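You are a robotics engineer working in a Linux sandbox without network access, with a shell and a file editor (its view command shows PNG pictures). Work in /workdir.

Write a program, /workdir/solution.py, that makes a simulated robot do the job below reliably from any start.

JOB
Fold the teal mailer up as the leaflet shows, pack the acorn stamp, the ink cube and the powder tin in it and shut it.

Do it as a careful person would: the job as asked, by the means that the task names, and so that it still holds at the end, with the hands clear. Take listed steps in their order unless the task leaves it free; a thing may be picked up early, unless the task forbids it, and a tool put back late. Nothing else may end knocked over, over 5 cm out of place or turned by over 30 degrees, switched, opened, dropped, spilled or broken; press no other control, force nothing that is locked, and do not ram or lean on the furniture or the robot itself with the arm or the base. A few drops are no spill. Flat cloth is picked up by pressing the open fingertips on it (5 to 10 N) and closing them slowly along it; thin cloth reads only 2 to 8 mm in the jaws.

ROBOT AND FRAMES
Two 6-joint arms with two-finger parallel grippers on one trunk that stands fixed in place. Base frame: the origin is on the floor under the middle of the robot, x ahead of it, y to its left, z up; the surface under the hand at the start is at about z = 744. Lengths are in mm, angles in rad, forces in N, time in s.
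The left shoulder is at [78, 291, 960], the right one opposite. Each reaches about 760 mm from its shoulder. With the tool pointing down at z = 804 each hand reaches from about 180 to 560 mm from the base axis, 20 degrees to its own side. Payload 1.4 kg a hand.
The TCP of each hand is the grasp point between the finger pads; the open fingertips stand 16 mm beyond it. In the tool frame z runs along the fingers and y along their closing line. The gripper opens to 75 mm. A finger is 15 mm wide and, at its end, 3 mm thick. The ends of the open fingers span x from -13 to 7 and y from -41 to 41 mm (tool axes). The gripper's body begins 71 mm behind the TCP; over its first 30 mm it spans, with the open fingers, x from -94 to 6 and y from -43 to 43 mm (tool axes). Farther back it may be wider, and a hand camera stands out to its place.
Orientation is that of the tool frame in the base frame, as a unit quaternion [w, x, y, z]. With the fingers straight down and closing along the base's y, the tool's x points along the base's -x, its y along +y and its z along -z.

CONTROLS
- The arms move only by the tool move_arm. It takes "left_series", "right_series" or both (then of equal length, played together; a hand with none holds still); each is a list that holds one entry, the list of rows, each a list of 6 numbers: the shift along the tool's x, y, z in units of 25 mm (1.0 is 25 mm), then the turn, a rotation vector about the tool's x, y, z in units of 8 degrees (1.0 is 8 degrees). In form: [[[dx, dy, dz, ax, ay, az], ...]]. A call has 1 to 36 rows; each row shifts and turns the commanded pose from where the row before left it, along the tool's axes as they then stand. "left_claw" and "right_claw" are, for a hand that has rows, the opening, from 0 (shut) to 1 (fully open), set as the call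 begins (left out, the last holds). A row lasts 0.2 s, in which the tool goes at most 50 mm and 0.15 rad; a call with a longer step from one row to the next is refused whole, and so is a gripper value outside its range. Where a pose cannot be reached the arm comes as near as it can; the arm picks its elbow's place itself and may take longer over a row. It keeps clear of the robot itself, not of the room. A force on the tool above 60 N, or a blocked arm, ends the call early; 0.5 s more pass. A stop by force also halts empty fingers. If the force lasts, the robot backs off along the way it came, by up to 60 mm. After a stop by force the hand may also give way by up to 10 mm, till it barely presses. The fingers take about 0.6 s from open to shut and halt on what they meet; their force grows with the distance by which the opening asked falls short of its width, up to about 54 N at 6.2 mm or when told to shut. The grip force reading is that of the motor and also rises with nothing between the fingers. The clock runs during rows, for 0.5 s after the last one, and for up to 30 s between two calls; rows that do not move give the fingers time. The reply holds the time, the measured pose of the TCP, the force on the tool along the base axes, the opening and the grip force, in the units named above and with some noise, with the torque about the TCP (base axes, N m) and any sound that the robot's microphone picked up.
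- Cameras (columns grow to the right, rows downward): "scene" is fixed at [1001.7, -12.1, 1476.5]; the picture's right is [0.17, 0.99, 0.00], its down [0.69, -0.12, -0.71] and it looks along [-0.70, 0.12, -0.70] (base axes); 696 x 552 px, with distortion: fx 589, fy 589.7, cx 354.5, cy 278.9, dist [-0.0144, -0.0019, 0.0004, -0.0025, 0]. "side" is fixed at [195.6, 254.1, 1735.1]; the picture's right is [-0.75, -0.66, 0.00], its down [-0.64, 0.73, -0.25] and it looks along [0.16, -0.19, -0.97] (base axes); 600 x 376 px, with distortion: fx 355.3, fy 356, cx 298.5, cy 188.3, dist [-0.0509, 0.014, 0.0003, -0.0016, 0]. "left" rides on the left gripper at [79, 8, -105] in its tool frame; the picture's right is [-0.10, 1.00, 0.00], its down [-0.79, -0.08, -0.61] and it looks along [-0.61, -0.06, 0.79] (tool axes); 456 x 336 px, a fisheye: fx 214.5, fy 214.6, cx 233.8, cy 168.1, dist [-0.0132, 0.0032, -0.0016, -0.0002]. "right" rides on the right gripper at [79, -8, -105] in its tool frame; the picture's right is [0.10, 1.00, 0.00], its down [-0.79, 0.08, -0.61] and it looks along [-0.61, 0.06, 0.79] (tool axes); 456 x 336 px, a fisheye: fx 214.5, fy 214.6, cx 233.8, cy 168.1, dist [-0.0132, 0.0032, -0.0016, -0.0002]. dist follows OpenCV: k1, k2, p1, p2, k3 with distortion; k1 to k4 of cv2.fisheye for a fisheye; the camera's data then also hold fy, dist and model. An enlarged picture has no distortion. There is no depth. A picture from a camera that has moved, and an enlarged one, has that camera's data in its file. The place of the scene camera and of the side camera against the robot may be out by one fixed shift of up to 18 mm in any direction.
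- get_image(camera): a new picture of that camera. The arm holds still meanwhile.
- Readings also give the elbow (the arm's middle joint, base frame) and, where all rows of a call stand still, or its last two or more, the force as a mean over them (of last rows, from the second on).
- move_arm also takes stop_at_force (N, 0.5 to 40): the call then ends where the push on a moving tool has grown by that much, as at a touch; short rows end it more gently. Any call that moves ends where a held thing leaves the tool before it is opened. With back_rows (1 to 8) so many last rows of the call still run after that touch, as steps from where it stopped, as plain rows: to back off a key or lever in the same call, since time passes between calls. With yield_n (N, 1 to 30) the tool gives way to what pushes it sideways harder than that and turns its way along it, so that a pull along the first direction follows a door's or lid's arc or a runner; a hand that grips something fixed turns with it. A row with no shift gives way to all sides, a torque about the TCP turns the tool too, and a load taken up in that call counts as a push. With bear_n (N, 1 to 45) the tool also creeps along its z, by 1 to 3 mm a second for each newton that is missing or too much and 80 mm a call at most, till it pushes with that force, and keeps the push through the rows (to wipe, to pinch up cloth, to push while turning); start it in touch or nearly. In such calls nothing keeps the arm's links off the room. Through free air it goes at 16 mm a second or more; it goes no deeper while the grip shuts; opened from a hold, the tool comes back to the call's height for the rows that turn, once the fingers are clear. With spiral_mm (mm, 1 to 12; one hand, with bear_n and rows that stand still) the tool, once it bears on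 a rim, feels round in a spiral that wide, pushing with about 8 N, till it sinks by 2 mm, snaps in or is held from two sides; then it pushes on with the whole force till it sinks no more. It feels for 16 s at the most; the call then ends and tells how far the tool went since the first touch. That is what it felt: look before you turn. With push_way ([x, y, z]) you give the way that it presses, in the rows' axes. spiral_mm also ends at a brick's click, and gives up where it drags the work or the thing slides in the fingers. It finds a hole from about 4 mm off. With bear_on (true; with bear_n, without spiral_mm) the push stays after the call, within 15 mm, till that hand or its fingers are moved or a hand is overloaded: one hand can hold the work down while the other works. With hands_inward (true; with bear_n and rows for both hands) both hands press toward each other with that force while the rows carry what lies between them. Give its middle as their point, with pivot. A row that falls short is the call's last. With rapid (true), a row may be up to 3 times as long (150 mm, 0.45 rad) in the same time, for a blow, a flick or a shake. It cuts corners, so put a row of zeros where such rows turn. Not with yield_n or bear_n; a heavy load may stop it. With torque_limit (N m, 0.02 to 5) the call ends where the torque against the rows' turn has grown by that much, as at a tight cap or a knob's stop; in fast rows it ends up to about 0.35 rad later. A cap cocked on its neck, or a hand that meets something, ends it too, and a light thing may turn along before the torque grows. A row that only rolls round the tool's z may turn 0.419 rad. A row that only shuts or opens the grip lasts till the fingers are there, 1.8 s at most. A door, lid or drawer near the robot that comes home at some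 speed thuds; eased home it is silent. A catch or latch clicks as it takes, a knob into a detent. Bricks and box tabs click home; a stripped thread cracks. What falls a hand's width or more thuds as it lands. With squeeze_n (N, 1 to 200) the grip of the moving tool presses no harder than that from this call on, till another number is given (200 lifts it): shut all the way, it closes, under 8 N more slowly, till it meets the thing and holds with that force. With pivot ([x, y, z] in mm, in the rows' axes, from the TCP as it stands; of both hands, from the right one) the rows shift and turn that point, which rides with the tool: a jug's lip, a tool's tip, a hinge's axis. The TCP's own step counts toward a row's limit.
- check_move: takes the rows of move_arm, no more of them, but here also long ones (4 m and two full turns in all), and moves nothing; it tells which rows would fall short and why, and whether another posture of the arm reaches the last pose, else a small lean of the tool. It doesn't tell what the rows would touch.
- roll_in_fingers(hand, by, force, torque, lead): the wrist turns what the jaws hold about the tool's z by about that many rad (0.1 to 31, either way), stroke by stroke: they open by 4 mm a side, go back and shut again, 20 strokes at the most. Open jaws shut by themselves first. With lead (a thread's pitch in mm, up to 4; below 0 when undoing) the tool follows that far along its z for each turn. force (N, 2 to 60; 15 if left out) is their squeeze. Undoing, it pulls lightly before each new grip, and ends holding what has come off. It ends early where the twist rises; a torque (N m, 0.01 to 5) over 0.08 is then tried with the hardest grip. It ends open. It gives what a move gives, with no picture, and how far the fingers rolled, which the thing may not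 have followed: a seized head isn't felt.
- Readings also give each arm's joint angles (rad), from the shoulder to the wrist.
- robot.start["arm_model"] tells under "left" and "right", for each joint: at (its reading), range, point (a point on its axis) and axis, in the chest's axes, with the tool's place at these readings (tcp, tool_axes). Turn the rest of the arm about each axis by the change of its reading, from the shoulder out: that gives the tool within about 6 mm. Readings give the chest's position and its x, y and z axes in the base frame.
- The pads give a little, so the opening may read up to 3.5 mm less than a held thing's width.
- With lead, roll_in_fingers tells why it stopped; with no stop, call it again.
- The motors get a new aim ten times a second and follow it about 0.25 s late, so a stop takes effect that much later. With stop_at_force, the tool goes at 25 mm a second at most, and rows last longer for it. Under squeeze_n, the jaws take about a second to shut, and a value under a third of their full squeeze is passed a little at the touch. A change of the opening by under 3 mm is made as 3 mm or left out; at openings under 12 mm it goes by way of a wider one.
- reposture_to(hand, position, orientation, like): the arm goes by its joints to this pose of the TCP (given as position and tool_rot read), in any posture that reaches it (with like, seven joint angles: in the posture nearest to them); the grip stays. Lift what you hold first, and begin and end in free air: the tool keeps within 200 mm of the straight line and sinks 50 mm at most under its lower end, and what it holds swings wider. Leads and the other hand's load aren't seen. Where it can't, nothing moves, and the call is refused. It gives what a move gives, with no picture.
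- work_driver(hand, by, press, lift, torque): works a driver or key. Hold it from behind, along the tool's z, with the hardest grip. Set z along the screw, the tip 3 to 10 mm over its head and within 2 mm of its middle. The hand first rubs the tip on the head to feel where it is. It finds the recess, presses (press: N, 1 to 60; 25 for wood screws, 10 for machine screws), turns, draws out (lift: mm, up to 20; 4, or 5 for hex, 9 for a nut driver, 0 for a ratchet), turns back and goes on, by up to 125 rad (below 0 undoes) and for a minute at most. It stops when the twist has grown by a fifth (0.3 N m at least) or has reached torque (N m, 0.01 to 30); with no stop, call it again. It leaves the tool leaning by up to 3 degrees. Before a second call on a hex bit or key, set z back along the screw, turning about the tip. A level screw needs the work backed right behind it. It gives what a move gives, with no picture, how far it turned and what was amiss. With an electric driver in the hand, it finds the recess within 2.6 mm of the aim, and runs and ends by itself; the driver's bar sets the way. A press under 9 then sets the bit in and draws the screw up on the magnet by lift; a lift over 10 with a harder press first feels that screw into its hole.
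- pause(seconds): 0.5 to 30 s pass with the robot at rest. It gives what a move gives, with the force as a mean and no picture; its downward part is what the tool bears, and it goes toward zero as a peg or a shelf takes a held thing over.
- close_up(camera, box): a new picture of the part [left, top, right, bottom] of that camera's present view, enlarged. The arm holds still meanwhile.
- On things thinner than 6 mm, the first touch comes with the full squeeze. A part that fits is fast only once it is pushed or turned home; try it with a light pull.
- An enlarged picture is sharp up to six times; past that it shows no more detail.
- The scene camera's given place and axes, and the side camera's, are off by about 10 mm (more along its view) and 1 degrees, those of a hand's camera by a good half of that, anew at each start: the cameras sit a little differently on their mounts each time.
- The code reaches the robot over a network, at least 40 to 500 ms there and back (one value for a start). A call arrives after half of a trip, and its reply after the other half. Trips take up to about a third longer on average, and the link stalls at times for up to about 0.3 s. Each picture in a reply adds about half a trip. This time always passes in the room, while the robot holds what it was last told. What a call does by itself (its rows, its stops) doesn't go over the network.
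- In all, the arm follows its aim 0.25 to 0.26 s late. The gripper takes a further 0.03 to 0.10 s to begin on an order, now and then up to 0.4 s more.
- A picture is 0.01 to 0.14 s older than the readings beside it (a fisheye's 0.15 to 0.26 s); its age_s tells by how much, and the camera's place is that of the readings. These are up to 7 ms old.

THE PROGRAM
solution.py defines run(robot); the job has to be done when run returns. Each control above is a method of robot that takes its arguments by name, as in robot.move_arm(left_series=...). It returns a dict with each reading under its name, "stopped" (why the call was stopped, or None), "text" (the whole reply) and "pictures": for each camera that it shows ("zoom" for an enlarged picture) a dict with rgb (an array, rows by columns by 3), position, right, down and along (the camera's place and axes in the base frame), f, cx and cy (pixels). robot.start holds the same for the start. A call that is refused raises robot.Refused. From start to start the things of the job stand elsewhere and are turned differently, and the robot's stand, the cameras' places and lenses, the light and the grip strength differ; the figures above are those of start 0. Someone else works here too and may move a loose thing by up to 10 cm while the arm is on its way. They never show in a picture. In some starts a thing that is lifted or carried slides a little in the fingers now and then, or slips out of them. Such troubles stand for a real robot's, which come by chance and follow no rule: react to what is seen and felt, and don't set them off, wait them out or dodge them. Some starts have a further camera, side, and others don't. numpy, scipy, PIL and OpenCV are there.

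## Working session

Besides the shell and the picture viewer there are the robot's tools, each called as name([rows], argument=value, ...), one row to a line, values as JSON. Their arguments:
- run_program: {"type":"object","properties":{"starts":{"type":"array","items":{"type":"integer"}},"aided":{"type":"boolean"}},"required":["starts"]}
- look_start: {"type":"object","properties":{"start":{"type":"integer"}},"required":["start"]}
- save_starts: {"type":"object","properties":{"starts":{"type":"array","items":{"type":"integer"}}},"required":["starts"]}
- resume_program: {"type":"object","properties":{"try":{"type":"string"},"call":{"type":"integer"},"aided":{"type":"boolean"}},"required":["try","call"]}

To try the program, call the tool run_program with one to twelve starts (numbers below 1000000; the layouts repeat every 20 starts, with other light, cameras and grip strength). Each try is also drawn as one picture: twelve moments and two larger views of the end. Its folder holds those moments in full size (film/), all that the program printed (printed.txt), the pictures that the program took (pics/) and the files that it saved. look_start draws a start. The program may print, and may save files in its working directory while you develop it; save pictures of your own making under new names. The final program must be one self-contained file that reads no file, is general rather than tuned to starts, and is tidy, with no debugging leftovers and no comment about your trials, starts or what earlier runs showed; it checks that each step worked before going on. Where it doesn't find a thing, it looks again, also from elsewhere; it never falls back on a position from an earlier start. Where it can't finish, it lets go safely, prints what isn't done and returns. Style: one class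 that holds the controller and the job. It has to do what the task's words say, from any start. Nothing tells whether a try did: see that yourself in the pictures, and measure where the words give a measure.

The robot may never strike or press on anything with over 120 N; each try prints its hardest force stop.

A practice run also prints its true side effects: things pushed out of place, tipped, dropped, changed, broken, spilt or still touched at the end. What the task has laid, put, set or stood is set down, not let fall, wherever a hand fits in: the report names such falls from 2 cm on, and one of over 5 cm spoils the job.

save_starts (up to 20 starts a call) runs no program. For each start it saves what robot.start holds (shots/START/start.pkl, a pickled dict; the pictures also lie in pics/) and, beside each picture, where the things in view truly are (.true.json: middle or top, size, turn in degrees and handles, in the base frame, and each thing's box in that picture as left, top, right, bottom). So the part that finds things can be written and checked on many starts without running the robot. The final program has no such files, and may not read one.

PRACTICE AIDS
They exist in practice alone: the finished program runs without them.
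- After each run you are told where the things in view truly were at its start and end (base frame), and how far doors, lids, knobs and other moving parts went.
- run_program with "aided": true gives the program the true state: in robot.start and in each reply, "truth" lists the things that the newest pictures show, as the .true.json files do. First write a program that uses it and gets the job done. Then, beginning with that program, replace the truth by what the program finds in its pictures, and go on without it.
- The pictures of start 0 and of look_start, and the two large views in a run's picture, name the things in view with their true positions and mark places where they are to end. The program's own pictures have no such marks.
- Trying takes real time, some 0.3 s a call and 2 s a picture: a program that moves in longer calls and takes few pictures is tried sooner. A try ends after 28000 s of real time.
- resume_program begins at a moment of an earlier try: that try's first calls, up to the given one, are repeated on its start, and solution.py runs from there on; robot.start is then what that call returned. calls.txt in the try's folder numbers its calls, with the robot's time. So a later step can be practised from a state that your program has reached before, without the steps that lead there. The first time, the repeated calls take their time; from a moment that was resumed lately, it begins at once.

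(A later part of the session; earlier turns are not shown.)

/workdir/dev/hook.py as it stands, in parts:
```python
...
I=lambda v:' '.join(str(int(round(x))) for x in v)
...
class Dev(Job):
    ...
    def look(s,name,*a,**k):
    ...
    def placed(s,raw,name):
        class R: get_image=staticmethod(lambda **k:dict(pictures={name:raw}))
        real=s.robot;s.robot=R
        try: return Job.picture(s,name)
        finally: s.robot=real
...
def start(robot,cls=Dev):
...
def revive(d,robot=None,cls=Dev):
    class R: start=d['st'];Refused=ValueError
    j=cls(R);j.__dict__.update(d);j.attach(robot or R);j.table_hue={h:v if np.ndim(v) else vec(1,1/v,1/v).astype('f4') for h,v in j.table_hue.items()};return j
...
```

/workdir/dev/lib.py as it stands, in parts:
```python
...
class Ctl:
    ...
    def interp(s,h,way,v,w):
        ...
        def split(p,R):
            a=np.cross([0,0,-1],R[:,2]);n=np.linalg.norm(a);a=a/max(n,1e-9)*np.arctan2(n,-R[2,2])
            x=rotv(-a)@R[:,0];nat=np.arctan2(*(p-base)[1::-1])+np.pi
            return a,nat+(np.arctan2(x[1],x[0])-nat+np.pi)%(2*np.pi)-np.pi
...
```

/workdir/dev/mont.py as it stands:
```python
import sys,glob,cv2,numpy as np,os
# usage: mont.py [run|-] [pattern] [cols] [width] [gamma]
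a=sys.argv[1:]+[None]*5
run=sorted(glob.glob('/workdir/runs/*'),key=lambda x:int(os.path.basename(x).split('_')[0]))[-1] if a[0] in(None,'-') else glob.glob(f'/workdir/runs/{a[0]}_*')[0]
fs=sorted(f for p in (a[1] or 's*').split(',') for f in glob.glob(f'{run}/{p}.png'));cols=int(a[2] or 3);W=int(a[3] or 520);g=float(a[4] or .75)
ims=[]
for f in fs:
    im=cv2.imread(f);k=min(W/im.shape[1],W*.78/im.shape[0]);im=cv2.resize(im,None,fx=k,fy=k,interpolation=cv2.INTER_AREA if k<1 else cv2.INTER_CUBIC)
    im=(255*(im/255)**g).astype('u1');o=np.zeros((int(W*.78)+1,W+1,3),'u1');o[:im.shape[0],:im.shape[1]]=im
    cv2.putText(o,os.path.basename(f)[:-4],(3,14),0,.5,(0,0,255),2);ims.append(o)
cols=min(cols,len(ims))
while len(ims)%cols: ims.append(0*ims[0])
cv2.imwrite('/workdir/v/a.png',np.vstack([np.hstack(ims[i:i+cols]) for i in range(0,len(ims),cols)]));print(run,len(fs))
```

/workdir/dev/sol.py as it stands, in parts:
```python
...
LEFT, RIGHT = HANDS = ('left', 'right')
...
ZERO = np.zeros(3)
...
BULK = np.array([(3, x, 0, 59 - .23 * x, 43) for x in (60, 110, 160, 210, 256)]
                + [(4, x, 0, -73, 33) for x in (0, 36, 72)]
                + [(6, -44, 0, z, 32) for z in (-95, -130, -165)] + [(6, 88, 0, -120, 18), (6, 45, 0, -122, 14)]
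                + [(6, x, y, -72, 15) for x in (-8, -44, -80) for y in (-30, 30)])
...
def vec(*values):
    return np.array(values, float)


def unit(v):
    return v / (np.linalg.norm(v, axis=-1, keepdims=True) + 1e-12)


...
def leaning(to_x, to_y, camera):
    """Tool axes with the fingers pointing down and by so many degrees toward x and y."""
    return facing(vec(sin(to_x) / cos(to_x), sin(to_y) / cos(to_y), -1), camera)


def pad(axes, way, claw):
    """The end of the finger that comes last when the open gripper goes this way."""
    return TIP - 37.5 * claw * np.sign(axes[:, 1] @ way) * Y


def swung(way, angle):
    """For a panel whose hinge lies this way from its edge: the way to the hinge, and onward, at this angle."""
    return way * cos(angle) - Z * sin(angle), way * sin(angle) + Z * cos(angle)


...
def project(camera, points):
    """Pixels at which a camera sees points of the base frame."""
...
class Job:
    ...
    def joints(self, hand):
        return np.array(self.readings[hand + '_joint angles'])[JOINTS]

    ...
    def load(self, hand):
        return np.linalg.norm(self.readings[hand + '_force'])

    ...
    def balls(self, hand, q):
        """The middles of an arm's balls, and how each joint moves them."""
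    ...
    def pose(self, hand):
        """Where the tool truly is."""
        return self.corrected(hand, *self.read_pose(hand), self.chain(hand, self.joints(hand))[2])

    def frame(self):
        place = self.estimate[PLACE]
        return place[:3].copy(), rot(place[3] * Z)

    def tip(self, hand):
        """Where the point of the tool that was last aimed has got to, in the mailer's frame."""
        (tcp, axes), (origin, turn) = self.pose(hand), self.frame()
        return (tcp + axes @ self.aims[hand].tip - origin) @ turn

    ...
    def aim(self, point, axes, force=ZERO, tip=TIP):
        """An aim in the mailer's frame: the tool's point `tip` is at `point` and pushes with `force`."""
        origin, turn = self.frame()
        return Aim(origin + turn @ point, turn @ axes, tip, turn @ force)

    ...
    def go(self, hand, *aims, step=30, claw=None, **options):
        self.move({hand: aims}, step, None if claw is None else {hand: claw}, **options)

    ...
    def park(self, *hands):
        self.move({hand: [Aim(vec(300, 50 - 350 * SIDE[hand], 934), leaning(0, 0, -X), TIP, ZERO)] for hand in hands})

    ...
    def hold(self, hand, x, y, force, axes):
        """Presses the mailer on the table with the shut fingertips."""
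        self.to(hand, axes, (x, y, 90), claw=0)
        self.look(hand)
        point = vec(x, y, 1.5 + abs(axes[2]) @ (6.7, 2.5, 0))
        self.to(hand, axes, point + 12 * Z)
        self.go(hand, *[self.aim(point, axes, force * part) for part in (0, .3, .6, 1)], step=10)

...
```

```bash
cd /workdir && sed -i 's/{a\[0\]}_\*/{a[0]}*/' dev/mont.py && python dev/mont.py 073_start70 's05[6-9]*' 2 640; cat > dev/t_x.py <<'E'
from hook import *
for n in (56,57,58):
    pre,raw,a,truth=pickle.load(open(f'/workdir/runs/073_start70/look{n:03d}.pkl','rb'));j=revive(pickle.loads(pre))
    L,R=[j.balls(h,j.joints(h))[0] for h in HANDS];D=np.linalg.norm(L[:,None]-R,axis=2)-BULK[:,4]-BULK[:,4:];o,Q=j.frame()
    print(n,D.min(),np.unravel_index(D.argmin(),D.shape),np.round(j.joints(LEFT),2).tolist(),np.round(j.wound[LEFT],2).tolist(),j.readings['left_force'],j.readings['left_ft_torque'],j.readings['right_force'],j.tip(RIGHT))
print(j.arms[LEFT]['range'].T.tolist())
E
cd dev; python t_x.py
```

```text
/workdir/runs/073_start70 4
56 222.21391137659043 (np.int64(17), np.int64(17)) [0.18, -0.08, 2.0, 1.06, 1.25, -1.09] [0.18, -0.09, 2.01, 1.07, 1.25, -1.1] [0.1, -0.1, -0.1] [-0.01, -0.01, -0.01] [-0.9, 2.0, 2.8] [55.3 19.9 97.4]
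57 89.55821739750536 (np.int64(17), np.int64(17)) [0.48, 0.25, 1.97, 0.7, 1.29, -0.83] [0.49, 0.25, 1.99, 0.67, 1.33, -0.85] [-1.9, 1.2, 15.3] [-0.1, 0.52, -0.08] [-1.4, -1.0, 0.6] [54.2 19.8 96. ]
58 219.6535110741988 (np.int64(17), np.int64(18)) [0.57, 0.14, 2.19, 0.43, 1.45, -0.77] [0.57, 0.14, 2.2, 0.44, 1.46, -0.78] [-0.9, -1.0, 2.6] [0.0, 0.02, 0.05] [-2.2, 0.8, -0.2] [195.7  35.  107.6]
[[-2.55309, -1.50589, 0.6, -1.50589, 0.06491, -2.02949], [2.9894200000000004, 2.02949, 3.0243300000000004, 1.50589, 3.07669, 2.02949]]
```

View /workdir/v/a.png

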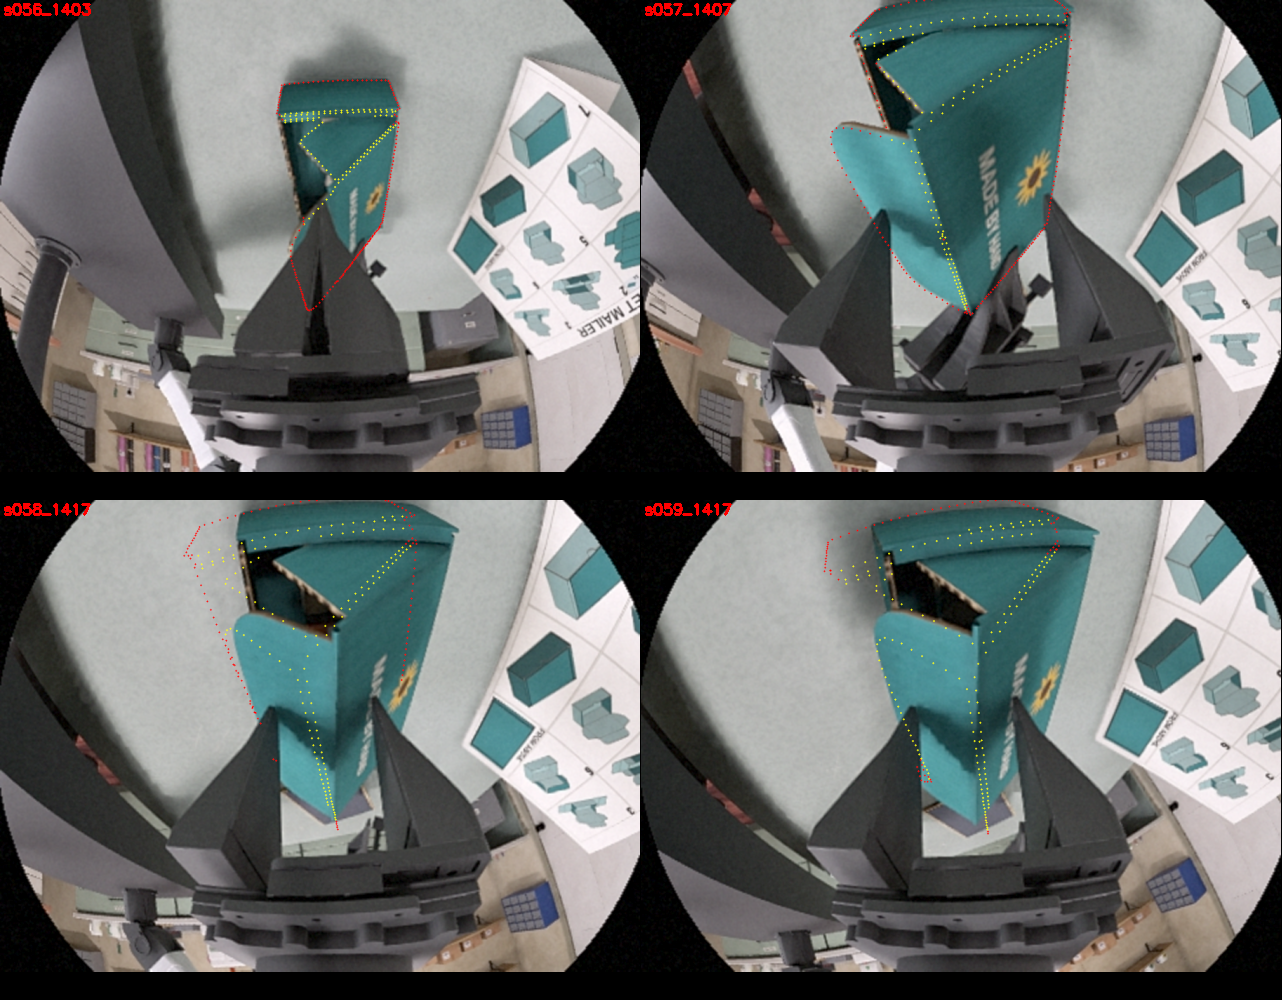

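```bash
cd /workdir && W=140 dev/o 073_start84 2 3 | sed 's/hand out of reach, approached as far as the arm can//' | head -50;  W=140 dev/o 073_start84 11 | head -60
```

```text
== 2 raise the front wall, from call 64
 899 look19 R 0.90  d 8 0 -1 1 tip -5 -11 -1
 868 look20 L 0.86  d -5 1 0 0 tip 3 5 0
 872#75 L 30 6 147 F 0 -1 0 g75 GIVE 1 8 | Y=179
 912 look21 L 0.95  d 0 1 0 -1 tip 2 0 0
 868 look22 L 0.88  d -1 0 0 0 tip 1 0 0
 870#84 L 31 -106 0 F 3 -6 0 g75 | yaw=-61
 872#85 L 30 4 151 F 4 2 1 g75 GIVE 1 6 | Y=181
 912 look23 L 0.95  d 0 2 0 -1 tip 2 -1 0
 868 look24 L 0.89  d 0 1 0 0 tip 1 0 0
 912 look25 L 0.93  d 0 1 0 -1 tip 1 -1 0
 868 look26 L 0.93  d 0 1 0 0 tip 1 0 0
 870#104 L 30 -106 0 F 0 -7 -1 g75 | Y=185 yaw=-63
 872#105 L 30 11 149 F -2 -2 0 g75 | X=290 Y=188
 912 look27 L 0.97  d 1 3 0 -2 tip 4 -1 0
 868 look28 L 0.95  d 1 2 0 0 tip 2 -1 0
 870#114 L 30 -106 0 F -2 -8 -2 g75 | Y=190 yaw=-65
 912 look29 L 0.97  d 1 2 0 -1 tip 3 -1 0
TROUBLE 119 the front edge doesn't come up
 1458#125 R 138 110 129 F -1 -2 -2 g10 GIVE 0 6 | Y=185 yaw=-67
 1468 look31 L 0.81  d 1 -6 0 -2 tip -5 -3 0
 899 look32 R 0.93  d -1 0 0 0 tip 1 1 0
  STOP 136 left : row 2 (row 2: the arm would meet the robot's body; short by 17.0 mm and
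  STOP 138 left : row 1 (row 1: the arm would meet the robot's body; short by 18.0 mm and
  STOP 140 left : row 1 (row 1: the arm would meet the robot's body; short by 19.0 mm and
 868 look33 L 0.83  d 1 1 0 0 tip 1 -1 0
 872#146 L 33 7 147 F -2 -2 -1 g75 GIVE 1 7 | X=292 Y=187
 912 look34 L 0.95  d 0 1 0 -1 tip 2 0 0
  STOP 152 left : row 1 (row 1: the arm would meet the robot's body; short by 9.0 mm and 
  STOP 154 left : row 1 (row 1: the arm would meet the robot's body; short by 9.0 mm and 
  STOP 156 left : row 1 (row 1: the arm would meet the robot's body; short by 8.0 mm and 
 868 look35 L 0.86  d 0 1 0 0 tip 1 0 0
 870#161 L 31 -107 0 F 1 -5 -2 g75 GIVE 1 6 | yaw=-69
 872#162 L 32 4 149 F -1 -2 -1 g75 | Y=189
 912 look36 L 0.95  d 1 1 0 -1 tip 2 -1 0
 868 look37 L 0.82  d 0 1 0 0 tip 1 -1 0
 872#172 L 33 6 150 F -1 -3 -2 g75 | Y=191
 912 look38 L 0.96  d 0 1 0 -1 tip 1 0 0
  STOP 178 left : row 1 (row 1: the arm would meet the robot's body; short by 3.0 mm and 
  STOP 179 left : row 1 (row 1: the arm would meet the robot's body; short by 6.0 mm and 
  STOP 180 left : row 1 (row 1: the arm would meet the robot's body; short by 5.0 mm and 
  STOP 182 left : row 2 (row 2: the arm would meet the robot's body; short by 17.0 mm and
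 868 look39 L 0.95  d 1 1 0 0 tip 1 -1 0
 870#187 L 26 -104 0 F -1 -4 0 g75 GIVE 1 13 | X=297 yaw=-71
 872#188 L 27 -1 148 F -1 -5 2 g75 GIVE 1 7 | bw=65 fw=6 X=329 Y=204 Z=798 tilt=66
 874#189 L 27 -8 167 F -1 -3 -1 g75 | bw=24 fw=1 X=302 Y=195 Z=771 tilt=24
 912 look40 L 0.96  d 4 2 0 -2 tip 3 -4 0
 917#193 L 24 -110 44 F -2 0 2 g53 | bw=22 Z=769 tilt=22
 918#194 L 26 3 132 F -2 -4 -1 g53 | bw=68 row=2 fw=3 X=331 Y=205 Z=799 tilt=68
 848#195 L 27 8 131 F 1 1 1 g2 | fw=8
== 11 raise the right side, from call 361
 1055#362 R 27 -1 7 F -1 1 0 g0 | Y=231
 1057 look58 L 0.90  d 0 -1 0 1 tip -1 1 0 rbe=92(88)
 868 look59 R 0.84  d -1 -2 0 0 tip -2 3 0
 872#374 R 186 -5 51 F 5 -2 2 g22 | rwt=40 riw=15
 874#375 R 196 -4 64 F 1 -3 -1 g22 | rwt=16 riw=0
 1069#377 R 196 -6 33 F 12 -3 5 g46 | rwt=31 riw=8
 848#378 R 172 -8 42 F 0 4 2 g2 | rwt=44 riw=22
 1074#379 R 134 -6 45 F 7 6 2 g2 GIVE 0 6 | rwt=96 riw=12
 1075#380 R 105 -6 99 F -2 9 3 g2 GIVE 0 17 | row=63 rwt=39 riw=2
 1076#381 R 142 -4 80 F -3 4 0 g2 GIVE 0 13 | row=34 rwt=51 riw=7 X=348
 1077#382 R 142 -7 80 F 2 -1 0 g37 | row=29 rwt=48
   bw=89 rbe=88 l=-32 row=29 rwt=48 lbe=90 riw=7 fw=90 rfe=88 low=90 lwt=95 liw=86 lfe=90 X=348 Y=230 Z=749 yaw=-77
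== 12 crease the right side, from call 384
 1090#386 R 124 -9 13 F 4 1 2 g0 | rbe=98 row=0 rwt=147 riw=15 rfe=98
 1091#387 R 160 -8 75 F -4 4 -1 g0 | row=19 rwt=77 riw=8 rfe=88
 1095#389 R 96 -10 45 F 1 0 -1 g0 | rbe=90 row=90 rfe=90
 1096#390 R 136 -9 23 F 0 0 2 g0 | row=44 rfe=88
   bw=89 rbe=90 l=-32 row=44 rwt=77 lbe=90 riw=8 fw=90 rfe=88 low=90 lwt=95 liw=85 lfe=90 X=348 Y=230 Z=749 yaw=-77
== 13 roll the right side, from call 392
 1109#394 R 129 -6 29 F 2 -3 1 g56 | rbe=88 row=63 rwt=86
 1109#395 R 114 -7 37 F 3 -4 1 g53 | row=65 rwt=89
 1109#396 R 108 -6 39 F 4 -4 1 g53 | row=72 rwt=86
 1109#397 R 102 -6 39 F 3 -3 1 g53 | row=78 rwt=82
 1109#398 R 100 -6 36 F 4 -4 2 g49 | row=83 rwt=92 riw=14
 1109#399 R 100 -6 32 F 6 -5 4 g42 | row=88 rwt=99 riw=25
 1109#400 R 97 -6 31 F 5 -4 4 g31 | riw=40
 1109#401 R 96 -4 26 F 4 -2 4 g25 | riw=56
  STOP 403 stopped in row 3 (left hand): the force on the tool passed its limit at 60 N (the readings are from after the stop); the commande
 1133#405 R 92 -7 19 F -4 2 3 g8 | rbe=90 row=90 rwt=73 riw=107 fw=88 rfe=90 X=350
TROUBLE 405 stopped in row 3 (left hand): the force on the tool passed its limit at 60 N (the readings are from after the stop); the command
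   heard: click, click
 1456#407 R 91 -5 20 F 4 -3 0 g18 | rwt=83 riw=96
 1456#410 L -24 4 6 F 0 -1 1 g10 | X=348 Y=227
 1468 look61 L 0.90  d 3 -2 0 0 tip -2 -4 0 ro=85(90) ri=7(96)
 1124 look62 L 0.92  d -1 0 0 0 tip 0 1 0 ri=6(96)
 1133#430 R 92 -7 15 F -5 4 1 g9 | riw=98
 1135#432 R 97 -11 2 F 0 -1 26 g9 | rwt=94 riw=86
 1133#435 R 92 -6 30 F -3 2 -1 g9 | fw=90
TROUBLE 450 the tabs didn't click
 1456#455 L -26 1 4 F -4 -2 16 g10 | X=346
 1458#456 L -70 -17 143 F 1 -1 -2 g10 | X=343
 1468 look64 L 0.92  d -4 2 0 0 tip 2 5 0 rt=70(95) ri=17(86)
 1124 look65 L 0.93  d -1 0 0 0 tip 0 1 0 rt=73(95) ri=16(86)
 1133#475 R 93 -5 14 F -6 3 0 g9 | riw=88
 1135#477 R 98 -11 1 F -1 0 27 g9 | Y=229
 1135#482 R 98 -11 3 F 2 -2 30 g10 | riw=86
TROUBLE 495 the tabs didn't click
 1456#500 L -27 1 4 F -5 -3 19 g10 | X=341
 1458#501 L -70 -15 142 F 0 -2 -2 g10 | X=338
FAILED 13 roll the right side ["2:the front edge doesn't come up", '13:stopped in row 3 (left hand): ', "13:the tabs didn't click", "13:the 
```

```bash
cd /workdir && sed -n '/^== 15 /,/^== 16 /p' runs/073_start81/out.txt | cut -c1-150; grep -c . runs/073_start81/calls.txt; grep STOP runs/073_start8[189]/out.txt | cut -c1-170
```

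```text
== 15 pack the acorn stamp, from call 315
 1244#316 R 300 23 61 e -1 0 2 F 0 3 0 g75 | 
   find 46 acorn stamp 0.89 442 -186 51 39 a80 418 -196
 1253#318 R 301 31 49 e 0 -2 2 F 1 -4 0 g71 | 
 1254#319 R 300 33 9 e -1 0 2 F 0 0 2 g71 | 
 1255#320 R 300 33 9 e -1 0 3 F -1 1 1 g50 | 
  STOP 321 stopped in row 3 (right hand): the held thing left the tool; the commanded pose is now the measured one
 1258#324 R 301 34 48 e 0 0 0 F 0 -1 0 g0 | 
 1270#325 R 53 0 78 e -2 0 0 F 3 -4 0 g0 | 
TROUBLE 325 the acorn stamp slipped out
 1456#327 L -296 -49 188 e 0 0 0 F 0 -1 -1 g10 | 
 1458#328 L -296 -49 188 e 0 0 0 F 1 0 0 g10 | 
 1460#329 L -297 -49 189 e 0 0 0 F -1 0 0 g10 | 
 1456#330 R 52 0 79 e -1 0 0 F 2 -2 -1 g10 | 
 1458#331 R 77 -1 148 e -1 0 -2 F -1 -1 0 g10 | 
 1460#332 R 399 -120 188 e 0 2 -1 F 1 2 1 g10 | 
 1468#333 L -132 -21 149 e -2 -1 -1 F 0 3 0 g10 | 
 1468 look48 L 0.90  d -2 -1 0 -1 tip 0 0 0
 1469#335 L -297 -51 187 e -1 0 -1 F 0 -4 -2 g10 | 
 1198#336 R 315 22 150 e 2 0 0 F 1 -5 -2 g75 | 
   find 49 acorn stamp 0.79 433 -185 53 42 a81 419 -194
 1244#338 R 298 30 58 e 0 1 0 F -1 4 -1 g75 | 
   find 50 acorn stamp 0.91 443 -184 51 39 a81 419 -194
 1253#340 R 301 40 47 e 2 1 1 F 0 -2 1 g71 | 
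 1254#341 R 299 39 9 e 0 0 2 F -1 -1 4 g71 | 
 1255#342 R 300 40 9 e 1 1 2 F 0 2 6 g50 | 
  STOP 343 stopped in row 3 (right hand): the held thing left the tool; the commanded pose is now the measured one
 1258#346 R 299 39 48 e 0 0 0 F 0 0 -2 g0 | 
 1270#347 R 55 0 78 e 0 0 0 F 3 -4 0 g0 | 
TROUBLE 347 the acorn stamp slipped out
 1456#349 L -297 -51 188 e 0 0 0 F -1 2 2 g20 | 
 1458#350 L -297 -51 188 e 0 0 0 F 1 1 1 g20 | 
 1460#351 L -297 -51 188 e -1 0 -1 F -1 2 0 g20 | 
 1456#352 R 55 0 78 e 0 0 -1 F -1 0 0 g10 | 
 1458#353 R 81 1 149 e 1 1 -2 F 0 0 -1 g10 | 
 1460#354 R 402 -114 189 e 2 2 0 F 0 3 1 g10 | 
 1468#355 L -130 -22 148 e 0 -2 -2 F 1 1 1 g20 | 
 1468 look52 L 0.89  d 0 0 0 0 tip 0 0 0
 1469#357 L -296 -52 188 e 0 -1 0 F 0 -1 0 g20 | 
 1198#358 R 315 24 151 e 2 1 1 F 2 -5 0 g75 | 
   find 53 acorn stamp 0.78 433 -185 52 42 a81 419 -195
 1244#360 R 299 30 59 e 0 1 1 F -1 5 -1 g75 | 
   find 54 acorn stamp 0.90 443 -185 51 40 a81 419 -195
 1253#362 R 301 40 46 e 1 1 0 F -1 2 0 g71 | 
 1254#363 R 300 38 9 e 0 -1 2 F 1 0 4 g71 | 
 1255#364 R 300 39 9 e 0 1 2 F 1 -1 5 g50 | 
 1258#365 R 301 39 48 e 1 0 0 F 0 0 -3 g50 | 
 1270#366 R 55 0 79 e 1 0 1 F 3 -4 -1 g50 | Ax=61 Az=86
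 1273 look55 R 0.85  d -1 1 0 0 tip 1 1 0
 1275#368 R 45 1 77 e 1 0 1 F 3 -3 -1 g50 | Ax=51 Ay=2 Az=84
 1277#369 R 45 1 23 e 1 0 3 F 0 0 1 g50 | Az=31
 1277#370 R 45 2 15 e 0 1 3 F 1 -1 1 g50 | Az=22
 1277#371 R 45 1 8 e 0 0 3 F 0 1 1 g50 | Az=15
 1282#372 R 45 1 7 e 1 0 2 F 1 -2 0 g57 | Az=12
 1283#373 R 50 1 85 e 1 0 0 F 0 -1 -2 g57 | 
 1284#374 R 177 -10 100 e 2 0 0 F 0 -4 -1 g57 | 
   riw=96 rwt=83 fw=89 bw=89 row=90 rfe=90 rbe=90 low=90 lfe=90 lbe=90 l=-28 lwt=93 liw=87 X=363 Y=100 Z=748 yaw=-86 Ax=50 Ay=2 Az=12
== 16 pack the ink cube, from call 375
501
runs/073_start81/out.txt:  STOP 321 stopped in row 3 (right hand): the held thing left the tool; the commanded pose is now the measured one
runs/073_start81/out.txt:  STOP 343 stopped in row 3 (right hand): the held thing left the tool; the commanded pose is now the measured one
runs/073_start81/out.txt:  STOP 458 stopped in row 1 (left hand): the held thing left the tool; the commanded pose is now the measured one
runs/073_start81/out.txt:  STOP 469 stopped in row 1 (left hand): the held thing left the tool; the commanded pose is now the measured one
runs/073_start81/out.txt:  STOP 479 stopped in row 3 (left hand): the held thing left the tool; the commanded pose is now the measured one
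runs/073_start88/out.txt:  STOP 408 stopped in row 1 (left hand): the held thing left the tool; the commanded pose is now the measured one
runs/073_start89/out.txt:  STOP 275 stopped in row 1 (left hand): the held thing left the tool; the commanded pose is now the measured one
runs/073_start89/out.txt:  STOP 341 stopped in row 1 (right hand): the held thing left the tool; the commanded pose is now the measured one
```

```bash
cd /workdir && cat > dev/t_x.py <<'E'
from hook import *
for f in sorted(glob.glob('/workdir/runs/07[13]_*')):
  t=''
  for c in sorted(glob.glob(f+'/ck_*'),key=lambda s:int(s.split('_')[-2]))[4:13]:
    d=pickle.load(open(c,'rb'));t+=' %d'%max(np.linalg.norm(d['readings'][h+'_force']) for h in HANDS)
  print(f[-12:],t)
d=pickle.load(open(glob.glob('/workdir/runs/073_start84/ck_392*')[0],'rb'));print(d['readings']['left_force'],d['readings']['left_joint angles'],d['wound'][LEFT].tolist())
E
cd dev; python t_x.py; cd ..; grep -h -A2 '^ 870#' runs/073*/out.txt | grep -E '^ 87[02]#.* L -?[23][0-9] ' | cut -c1-110; grep -E '#40[1-6] ' runs/073_start84/out.txt; grep 'place' runs/073_start84/out.txt; grep 'STOP 403' runs/073_start84/out.txt
```

```text
/071_start60  38 34 35 36 34 33 35 30 29
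/071_start61  36 29 36 37 36 35 38
/071_start64 
/071_start67  39 31 33 34 34 34 35 34 36
/071_start68  26 32 35 35 34 36 35
/071_start69  29 32 35 36 35 36
/073_start70  39 31 34 35 34 34 32 37 39
/073_start75 
/073_start81  32 30 37 38 36 36 35 31 31
/073_start84  28 28 34 34 35 35 34 31 30
/073_start88  31 31 34 33 34 36 36 27 29
/073_start89  29 26 35 34 34 33 30 27 28
[-0.5, -0.9, 30.6] [-0.065, 0.309, 0.0, 2.545, 0.096, 1.005, -1.395] [-0.06314507961970572, 0.32567895753051446, 2.5574987208153668, 0.20472405782210118, 1.1418768325942261, -1.3783330097607642]
 870#79 L 28 -106 2 e -3 5 3 F -2 -7 1 g75 | Y=90
 872#80 L 29 -3 149 e -2 10 -1 F -2 -3 1 g75 | fw=6 bw=65 X=336 Y=101 Z=785 yaw=-74 tilt=66
 870#90 L 31 -107 -2 e 0 4 -1 F -1 -6 0 g75 | X=323 Y=196 yaw=-78
 872#91 L 35 9 148 e 4 22 -2 F -1 -2 -1 g75 | 
 870#100 L 30 -108 -1 e -1 4 0 F -4 -7 0 g75 | X=326 Y=201 yaw=-80
 872#101 L 34 2 149 e 3 15 -2 F 0 -4 -1 g75 | fw=6 bw=67 X=360 Y=208 Z=786 tilt=67
 870#77 L 31 -108 -2 e 0 3 -1 F 0 -7 3 g75 | 
 872#78 L 29 -3 147 e -2 11 -3 F -1 -3 0 g75 | fw=6 bw=66 X=369 Y=132 Z=798 yaw=-89 tilt=66
 870#74 L 32 -113 -1 e 1 -2 0 F 2 -5 9 g75 | 
 872#75 L 30 6 147 e -1 19 -3 F 0 -1 0 g75 GIVE 1 8 | Y=179
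 870#84 L 31 -106 0 e 0 5 1 F 3 -6 0 g75 | yaw=-61
 872#85 L 30 4 151 e -1 17 1 F 4 2 1 g75 GIVE 1 6 | Y=181
 870#94 L 32 -108 0 e 1 4 1 F 2 -4 -1 g75 | 
 872#95 L 30 5 148 e -1 18 -2 F 0 -2 -1 g75 GIVE 1 6 | 
 870#104 L 30 -106 0 e -1 6 1 F 0 -7 -1 g75 | Y=185 yaw=-63
 872#105 L 30 11 149 e -1 25 -1 F -2 -2 0 g75 | X=290 Y=188
 870#114 L 30 -106 0 e -1 6 1 F -2 -8 -2 g75 | Y=190 yaw=-65
 872#115 L 30 7 149 e -1 20 -1 F -1 -2 -1 g75 | 
 870#145 L 30 -109 0 e -1 3 1 F 1 -5 2 g75 GIVE 1 6 | 
 872#146 L 33 7 147 e 2 20 -3 F -2 -2 -1 g75 GIVE 1 7 | X=292 Y=187
 870#161 L 31 -107 0 e 0 4 1 F 1 -5 -2 g75 GIVE 1 6 | yaw=-69
 872#162 L 32 4 149 e 1 17 -1 F -1 -2 -1 g75 | Y=189
 870#171 L 31 -108 1 e 0 4 2 F 2 -4 -1 g75 | 
 872#172 L 33 6 150 e 2 19 0 F -1 -3 -2 g75 | Y=191
 870#187 L 26 -104 0 e -5 7 1 F -1 -4 0 g75 GIVE 1 13 | X=297 yaw=-71
 872#188 L 27 -1 148 e -4 12 -2 F -1 -5 2 g75 GIVE 1 7 | bw=65 fw=6 X=329 Y=204 Z=798 tilt=66
 1109#401 R 96 -4 26 e -2 1 4 F 4 -2 4 g25 | riw=56
 1109#402 R 96 -4 17 e -2 1 3 F 6 -5 4 g29 | 
 1133#405 R 92 -7 19 e -1 -2 4 F -4 2 3 g8 | rbe=90 row=90 rwt=73 riw=107 fw=88 rfe=90 X=350
   place 247 171 -64 -> 280 190 -60 room [12.]
   place 294 191 -72 -> 340 230 -80 room [16.4]
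  STOP 403 stopped in row 3 (left hand): the force on the tool passed its limit at 60 N (the readings are from after the stop); the commanded pose is now the measured one
```

```bash
cd /workdir && cp dev/exp.py dev/exp_full.py && cat > dev/exp.py <<'E'
from hook import *
def run(robot):
    j=start(robot);j.quiet=True;j.park(LEFT);x=25;hinge=vec(x,54,0);radius=165.5;way=Y
    j.hold(RIGHT,x+56,100,vec(0,-2,-36),leaning(-45,-8,X+.6*Y))
    def log(tag): print(tag,'tip',np.round(j.tip(LEFT)-(j.aims[LEFT].point-j.frame()[0])@j.frame()[1],1),'F',I(j.readings['left_force']@j.frame()[1]),'lean',I(np.degrees((j.pose(LEFT)[1][:,2]@j.frame()[1])[:2])),'roll',I(np.degrees((j.pose(LEFT)[1][:,1]@j.frame()[1])[:1])),'give',I(j.give),'bw %.1f fw %.1f yaw %.1f'%(j.truth['back wall']['now'],j.truth['front wall']['now'],j.truth['']['yaw']))
    for claw,tilt,push,veer,ends in((1,2.5,7,13,(4,8,12)),(1,6,7,0,(4,8,12)),(.7,3,7,13,(4,8,12)),(1,2.5,7,0,(4,8,12)),(.7,3,7,13,(8,14,20,26,32,40))):
        def at(point, force=ZERO, lifted=0):
            axes = leaning(np.interp(lifted, [4, 24], [0, veer]), tilt, -X)
            return j.aim(point, axes, force, pad(axes, way, claw) - 6 * X)
        print('--',claw,tilt,push,veer)
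        edge = hinge - radius * way - Z;st=edge-7*way
        j.go(LEFT, at(edge + 60 * Z, lifted=24), claw=claw);j.go(LEFT, at(st + 25 * Z));j.look(LEFT);j.go(LEFT, at(st + 8 * Z))
        j.go(LEFT, at(st), at(st + 2 * way, -4 * Z), step=5);log('down')
        j.go(LEFT,at(edge, 7 * way - 4 * Z), at(edge, push * way - 2 * Z), step=5);log('in')
        a=0
        for e in ends:
            j.go(LEFT,*[at(hinge-Z-radius*swung(Y,t)[0],push*swung(Y,t)[0]+1.8*swung(Y,t)[1],t) for t in range(a+2,e+1,2)],step=8);log(e);a=e
        j.go(LEFT,at(hinge+unit(j.tip(LEFT)-hinge)*(radius+8),lifted=a),step=15)
E
```

```text
(no output)
```

resume_program(try="073_start84", call=64, aided=true)

```text
start 84: the program ran to its end; ended at 211 s after 69 calls; force stops 0; side effects: so mailer back is still touched; picture: runs/074_start84/film.png
truly, at the start (base frame, mm): teal mailer middle [251.0, 174.0, 749.0], turned -63.0 degrees; acorn stamp middle [490.0, -180.0, 766.0], turned -143.0 degrees; teal mailer inside top [255.0, 176.0, 750.0], turned -63.0 degrees; ink cube middle [449.0, -119.0, 764.0], turned -157.0 degrees; powder tin middle [418.0, -51.0, 765.0], turned -139.0 degrees; teal mailer back wall middle [325.0, 212.0, 749.0], turned to -0.0 degrees (shut 90.0, open 0.0); teal mailer right back ear middle [377.0, 108.0, 749.0], turned to 0.0 degrees (shut 90.0, open 0.0); teal mailer lid middle [397.0, 249.0, 749.0], turned to -0.0 degrees (shut 90.0, open 0.0); teal mailer right lid wing middle [446.0, 156.0, 749.0], turned to 0.0 degrees (shut 90.0, open 0.0); teal mailer right outer wall middle [308.0, 63.0, 749.0], turned to -0.0 degrees (shut 90.0, open 0.0); teal mailer right wall top middle [323.0, 34.0, 749.0], turned to 0.0 degrees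 (shut 90.0, open 0.0); teal mailer tuck flap middle [467.0, 285.0, 749.0], turned to -0.0 degrees (shut 90.0, open 0.0); teal mailer left back ear middle [271.0, 315.0, 749.0], turned to 0.0 degrees (shut 90.0, open 0.0); teal mailer right inner wall middle [338.0, 6.0, 749.0], turned to 0.0 degrees (shut 90.0, open 0.0); teal mailer left lid wing middle [350.0, 344.0, 749.0], turned to 0.0 degrees (shut 90.0, open 0.0); teal mailer front wall middle [178.0, 136.0, 749.0], turned to 0.0 degrees (shut 90.0, open 0.0)
truly, at the end (base frame, mm): teal mailer middle [291.0, 190.0, 749.0], turned -65.0 degrees; acorn stamp middle [490.0, -180.0, 766.0], turned -143.0 degrees; teal mailer inside top [294.0, 192.0, 750.0], turned -65.0 degrees; ink cube middle [449.0, -119.0, 764.0], turned -157.0 degrees; powder tin middle [418.0, -51.0, 765.0], turned -139.0 degrees; teal mailer right back ear middle [414.0, 119.0, 749.0], turned to 0.8 degrees (shut 90.0, open 0.0); teal mailer right lid wing middle [485.0, 164.0, 749.0], turned to 0.4 degrees (shut 90.0, open 0.0); teal mailer back wall middle [366.0, 225.0, 749.0], turned to 0.1 degrees (shut 90.0, open 0.0); teal mailer right outer wall middle [344.0, 77.0, 749.0], turned to 0.2 degrees (shut 90.0, open 0.0); teal mailer lid middle [440.0, 260.0, 749.0], turned to 0.5 degrees (shut 90.0, open 0.0); teal mailer right wall top middle [357.0, 47.0, 749.0], turned to -0.1 degrees (shut 90.0, open 0.0); teal mailer right inner wall middle [371.0, 19.0, 749.0], turned to -0.0 degrees (shut 90.0, open 0.0); teal mailer front wall middle [216.0, 155.0, 749.0], turned to 0.0 degrees (shut 90.0, open 0.0); teal mailer tuck flap middle [510.0, 293.0, 750.0], turned to -0.0 degrees (shut 90.0, open 0.0); teal mailer right front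 ear middle [266.0, 50.0, 749.0], turned to -0.0 degrees (shut 90.0, open 0.0); teal mailer left front ear middle [168.0, 260.0, 749.0], turned to -0.1 degrees (shut 90.0, open 0.0)
truly, parts that move: teal mailer back wall turns from 90 (shut) to 0 (open) degrees: -0 at the start, -0.1 to 12 on the way, 0.1 at the end; teal mailer right back ear turns from 90 (shut) to 0 (open) degrees: 0 at the start, 0 to 0.8 on the way, 0.8 at the end; teal mailer lid turns from 90 (shut) to 0 (open) degrees: -0 at the start, -0 to 0.5 on the way, 0.5 at the end; teal mailer right lid wing turns from 90 (shut) to 0 (open) degrees: 0 at the start, 0 to 0.4 on the way, 0.4 at the end; teal mailer right outer wall turns from 90 (shut) to 0 (open) degrees: -0 at the start, -0 to 1.4 on the way, 0.2 at the end; teal mailer right wall top turns from 90 (shut) to 0 (open) degrees: 0 at the start, -0.1 to 0 on the way, -0.1 at the end; teal mailer tuck flap turns from 90 (shut) to 0 (open) degrees: -0 at the start, -0 to -0 on the way, -0 at the end; teal mailer left back ear turns from 90 (shut) to 0 (open) degrees: 0 at the start, 0 to 0 on the way, 0 at the end
32 tip [ 3.7 25.3  0.3] F 0 -1 0 lean 13 10 roll 0 give 0 0 bw 0.1 fw 0.0 yaw -65.0
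40 tip [ 2.8 24.7 -0.1] F -2 -3 0 lean 13 10 roll 0 give 0 0 bw 0.1 fw 0.0 yaw -65.0
```

```bash
cd /workdir && cut -c1-150 runs/074*/out.txt
```

```text
resume (1, 0, '/workdir/runs/073_start84/ck_64_110.3.pkl')
-- 1 2.5 7 13
down tip [ 0.3  0.1 -0.4] F 3 0 8 lean 0 2 roll 0 give 0 0 bw -0.0 fw 0.0 yaw -59.0
in tip [ 0.2 -1.  -0.3] F 3 -5 5 lean 1 4 roll 0 give 0 2 bw -0.0 fw 0.0 yaw -59.0
4 tip [-1.4  3.7 -1.4] F 2 -4 -1 lean 4 5 roll -1 give 0 3 bw 3.3 fw 0.5 yaw -60.0
8 tip [-2.3  4.2 -0.9] F 2 -5 -2 lean 6 4 roll 0 give 1 5 bw 6.7 fw 2.1 yaw -60.0
12 tip [-3.4  4.2 -1.2] F 2 -5 -1 lean 7 4 roll 0 give 0 4 bw 10.1 fw 3.5 yaw -60.0
-- 1 6 7 0
  STOP 81 left hand out of reach, approached as far as the arm can: row 1 (row 1: the arm would meet the robot's body; short by 4.0 mm and 0.017 rad)
  STOP 83 left hand out of reach, approached as far as the arm can: row 2 (row 2: the arm would meet the robot's body; short by 18.0 mm and 0.087 rad)
  STOP 85 left hand out of reach, approached as far as the arm can: row 1 (row 1: the arm would meet the robot's body; short by 21.0 mm and 0.052 rad)
down tip [-0.3 -1.1  0.1] F 2 2 5 lean 3 2 roll 9 give 1 12 bw -0.0 fw 0.6 yaw -60.0
in tip [-0.5  3.1  0.2] F 1 -7 2 lean 3 7 roll 3 give 0 5 bw 0.1 fw 0.6 yaw -60.0
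4 tip [-2.1  3.9 -0.2] F 1 -5 -1 lean 4 9 roll 0 give 0 5 bw 3.8 fw 0.6 yaw -61.0
8 tip [-2.7  4.3  1.5] F -3 -5 0 lean 0 7 roll 1 give 1 8 bw 7.9 fw 2.4 yaw -61.0
12 tip [-3.5  4.6  1.2] F -4 -6 0 lean 0 8 roll 1 give 1 9 bw 11.2 fw 3.9 yaw -61.0
  STOP 95 left hand out of reach, approached as far as the arm can: row 2 (row 2: the arm would meet the robot's body; short by 4.0 mm and 0.017 rad)
-- 0.7 3 7 13
  STOP 98 left hand out of reach, approached as far as the arm can: row 1 (row 1: the arm would meet the robot's body; short by 4.0 mm and 0.052 rad)
down tip [ 0.7 -1.3  0.6] F 2 -2 7 lean -2 1 roll 1 give 0 3 bw -0.1 fw 0.0 yaw -61.0
in tip [-0.3  4.2 -0.3] F 2 -6 -1 lean 0 4 roll 0 give 0 0 bw -0.0 fw -0.0 yaw -62.0
4 tip [-0.4  4.  -0.2] F 0 -5 -2 lean 0 4 roll 0 give 0 0 bw 3.7 fw 0.6 yaw -62.0
8 tip [-1.2  4.2  0.5] F 1 -6 -2 lean 3 4 roll 0 give 0 1 bw 7.2 fw 2.3 yaw -62.0
12 tip [-2.   4.5 -0.5] F 3 -6 -1 lean 5 4 roll 0 give 0 1 bw 10.5 fw 3.6 yaw -62.0
-- 1 2.5 7 0
down tip [ 0.9  0.7 -0.6] F -1 0 5 lean 0 3 roll 0 give 0 0 bw -0.0 fw 0.6 yaw -62.0
in tip [ 0.4  4.3 -0.4] F 1 -7 1 lean 0 4 roll 0 give 0 0 bw -0.0 fw 0.6 yaw -62.0
4 tip [-1.5  4.7  0.5] F -1 -7 -1 lean 0 4 roll 0 give 0 2 bw 4.1 fw 0.7 yaw -63.0
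8 tip [-2.5  5.1  1. ] F -2 -6 0 lean 0 4 roll 0 give 0 4 bw 7.7 fw 2.4 yaw -63.0
12 tip [-3.2  5.   0.5] F -3 -8 1 lean 0 4 roll 0 give 1 6 bw 11.0 fw 4.0 yaw -64.0
-- 0.7 3 7 13
down tip [1.2 1.9 0.2] F -1 -2 2 lean -1 3 roll 0 give 0 2 bw -0.1 fw -0.0 yaw -64.0
in tip [-0.   5.4 -0.1] F 1 -5 -1 lean 0 4 roll 0 give 0 0 bw -0.1 fw -0.0 yaw -64.0
8 tip [-1.6  5.8 -0.2] F 2 -6 -1 lean 2 4 roll 0 give 0 0 bw 7.1 fw 2.1 yaw -64.0
14 tip [-3.2  6.1 -0.5] F 2 -7 -2 lean 6 5 roll 0 give 0 0 bw 12.0 fw 4.5 yaw -65.0
20 tip [ 2.4 22.6  0.9] F 0 0 0 lean 10 9 roll 0 give 0 0 bw 0.1 fw 0.0 yaw -65.0
26 tip [ 3.5 26.1  0.1] F -2 -1 -1 lean 13 10 roll 0 give 0 0 bw 0.1 fw 0.0 yaw -65.0
32 tip [ 3.7 25.3  0.3] F 0 -1 0 lean 13 10 roll 0 give 0 0 bw 0.1 fw 0.0 yaw -65.0
40 tip [ 2.8 24.7 -0.1] F -2 -3 0 lean 13 10 roll 0 give 0 0 bw 0.1 fw 0.0 yaw -65.0
```

```bash
cd /workdir && cat > dev/t_x.py <<'E'
from hook import *
ims=[]
for n in (20,21,27):
    pre,raw,a,truth=pickle.load(open(f'/workdir/runs/073_start84/look{n:03d}.pkl','rb'));j=revive(pickle.loads(pre));c=j.placed(raw,a[0])
    im=cv2.resize(raw['rgb'][...,::-1],None,fx=2,fy=2,interpolation=cv2.INTER_CUBIC);im=(255*(im/255)**.6).astype('u1')
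    for x,z,col in((140,850,(0,0,255)),(140,785,(0,255,255))):
        for p in project(c,np.array([(x,y,z) for y in range(-400,400,10)],float)): cv2.circle(im,tuple((p*2).astype(int).tolist()),1,col,-1)
    ims.append(im[:,:600])
s=pickle.load(open('/workdir/shots/4/start.pkl','rb'));c=s['pictures']['scene'];im=cv2.resize(c['rgb'][...,::-1],None,fx=2,fy=2,interpolation=cv2.INTER_CUBIC);im=(255*(im/255)**.6).astype('u1')
for x,z,col in((140,850,(0,0,255)),(140,785,(0,255,255))):
    for p in project(c,np.array([(x,y,z) for y in range(-400,400,10)],float)): cv2.circle(im,tuple((p*2).astype(int).tolist()),1,col,-1)
cv2.imwrite('/workdir/v/a.png',np.hstack([ims[0],im[200:872,500:1200]]))
E
cd dev; python t_x.py
```

```text
(no output)
```

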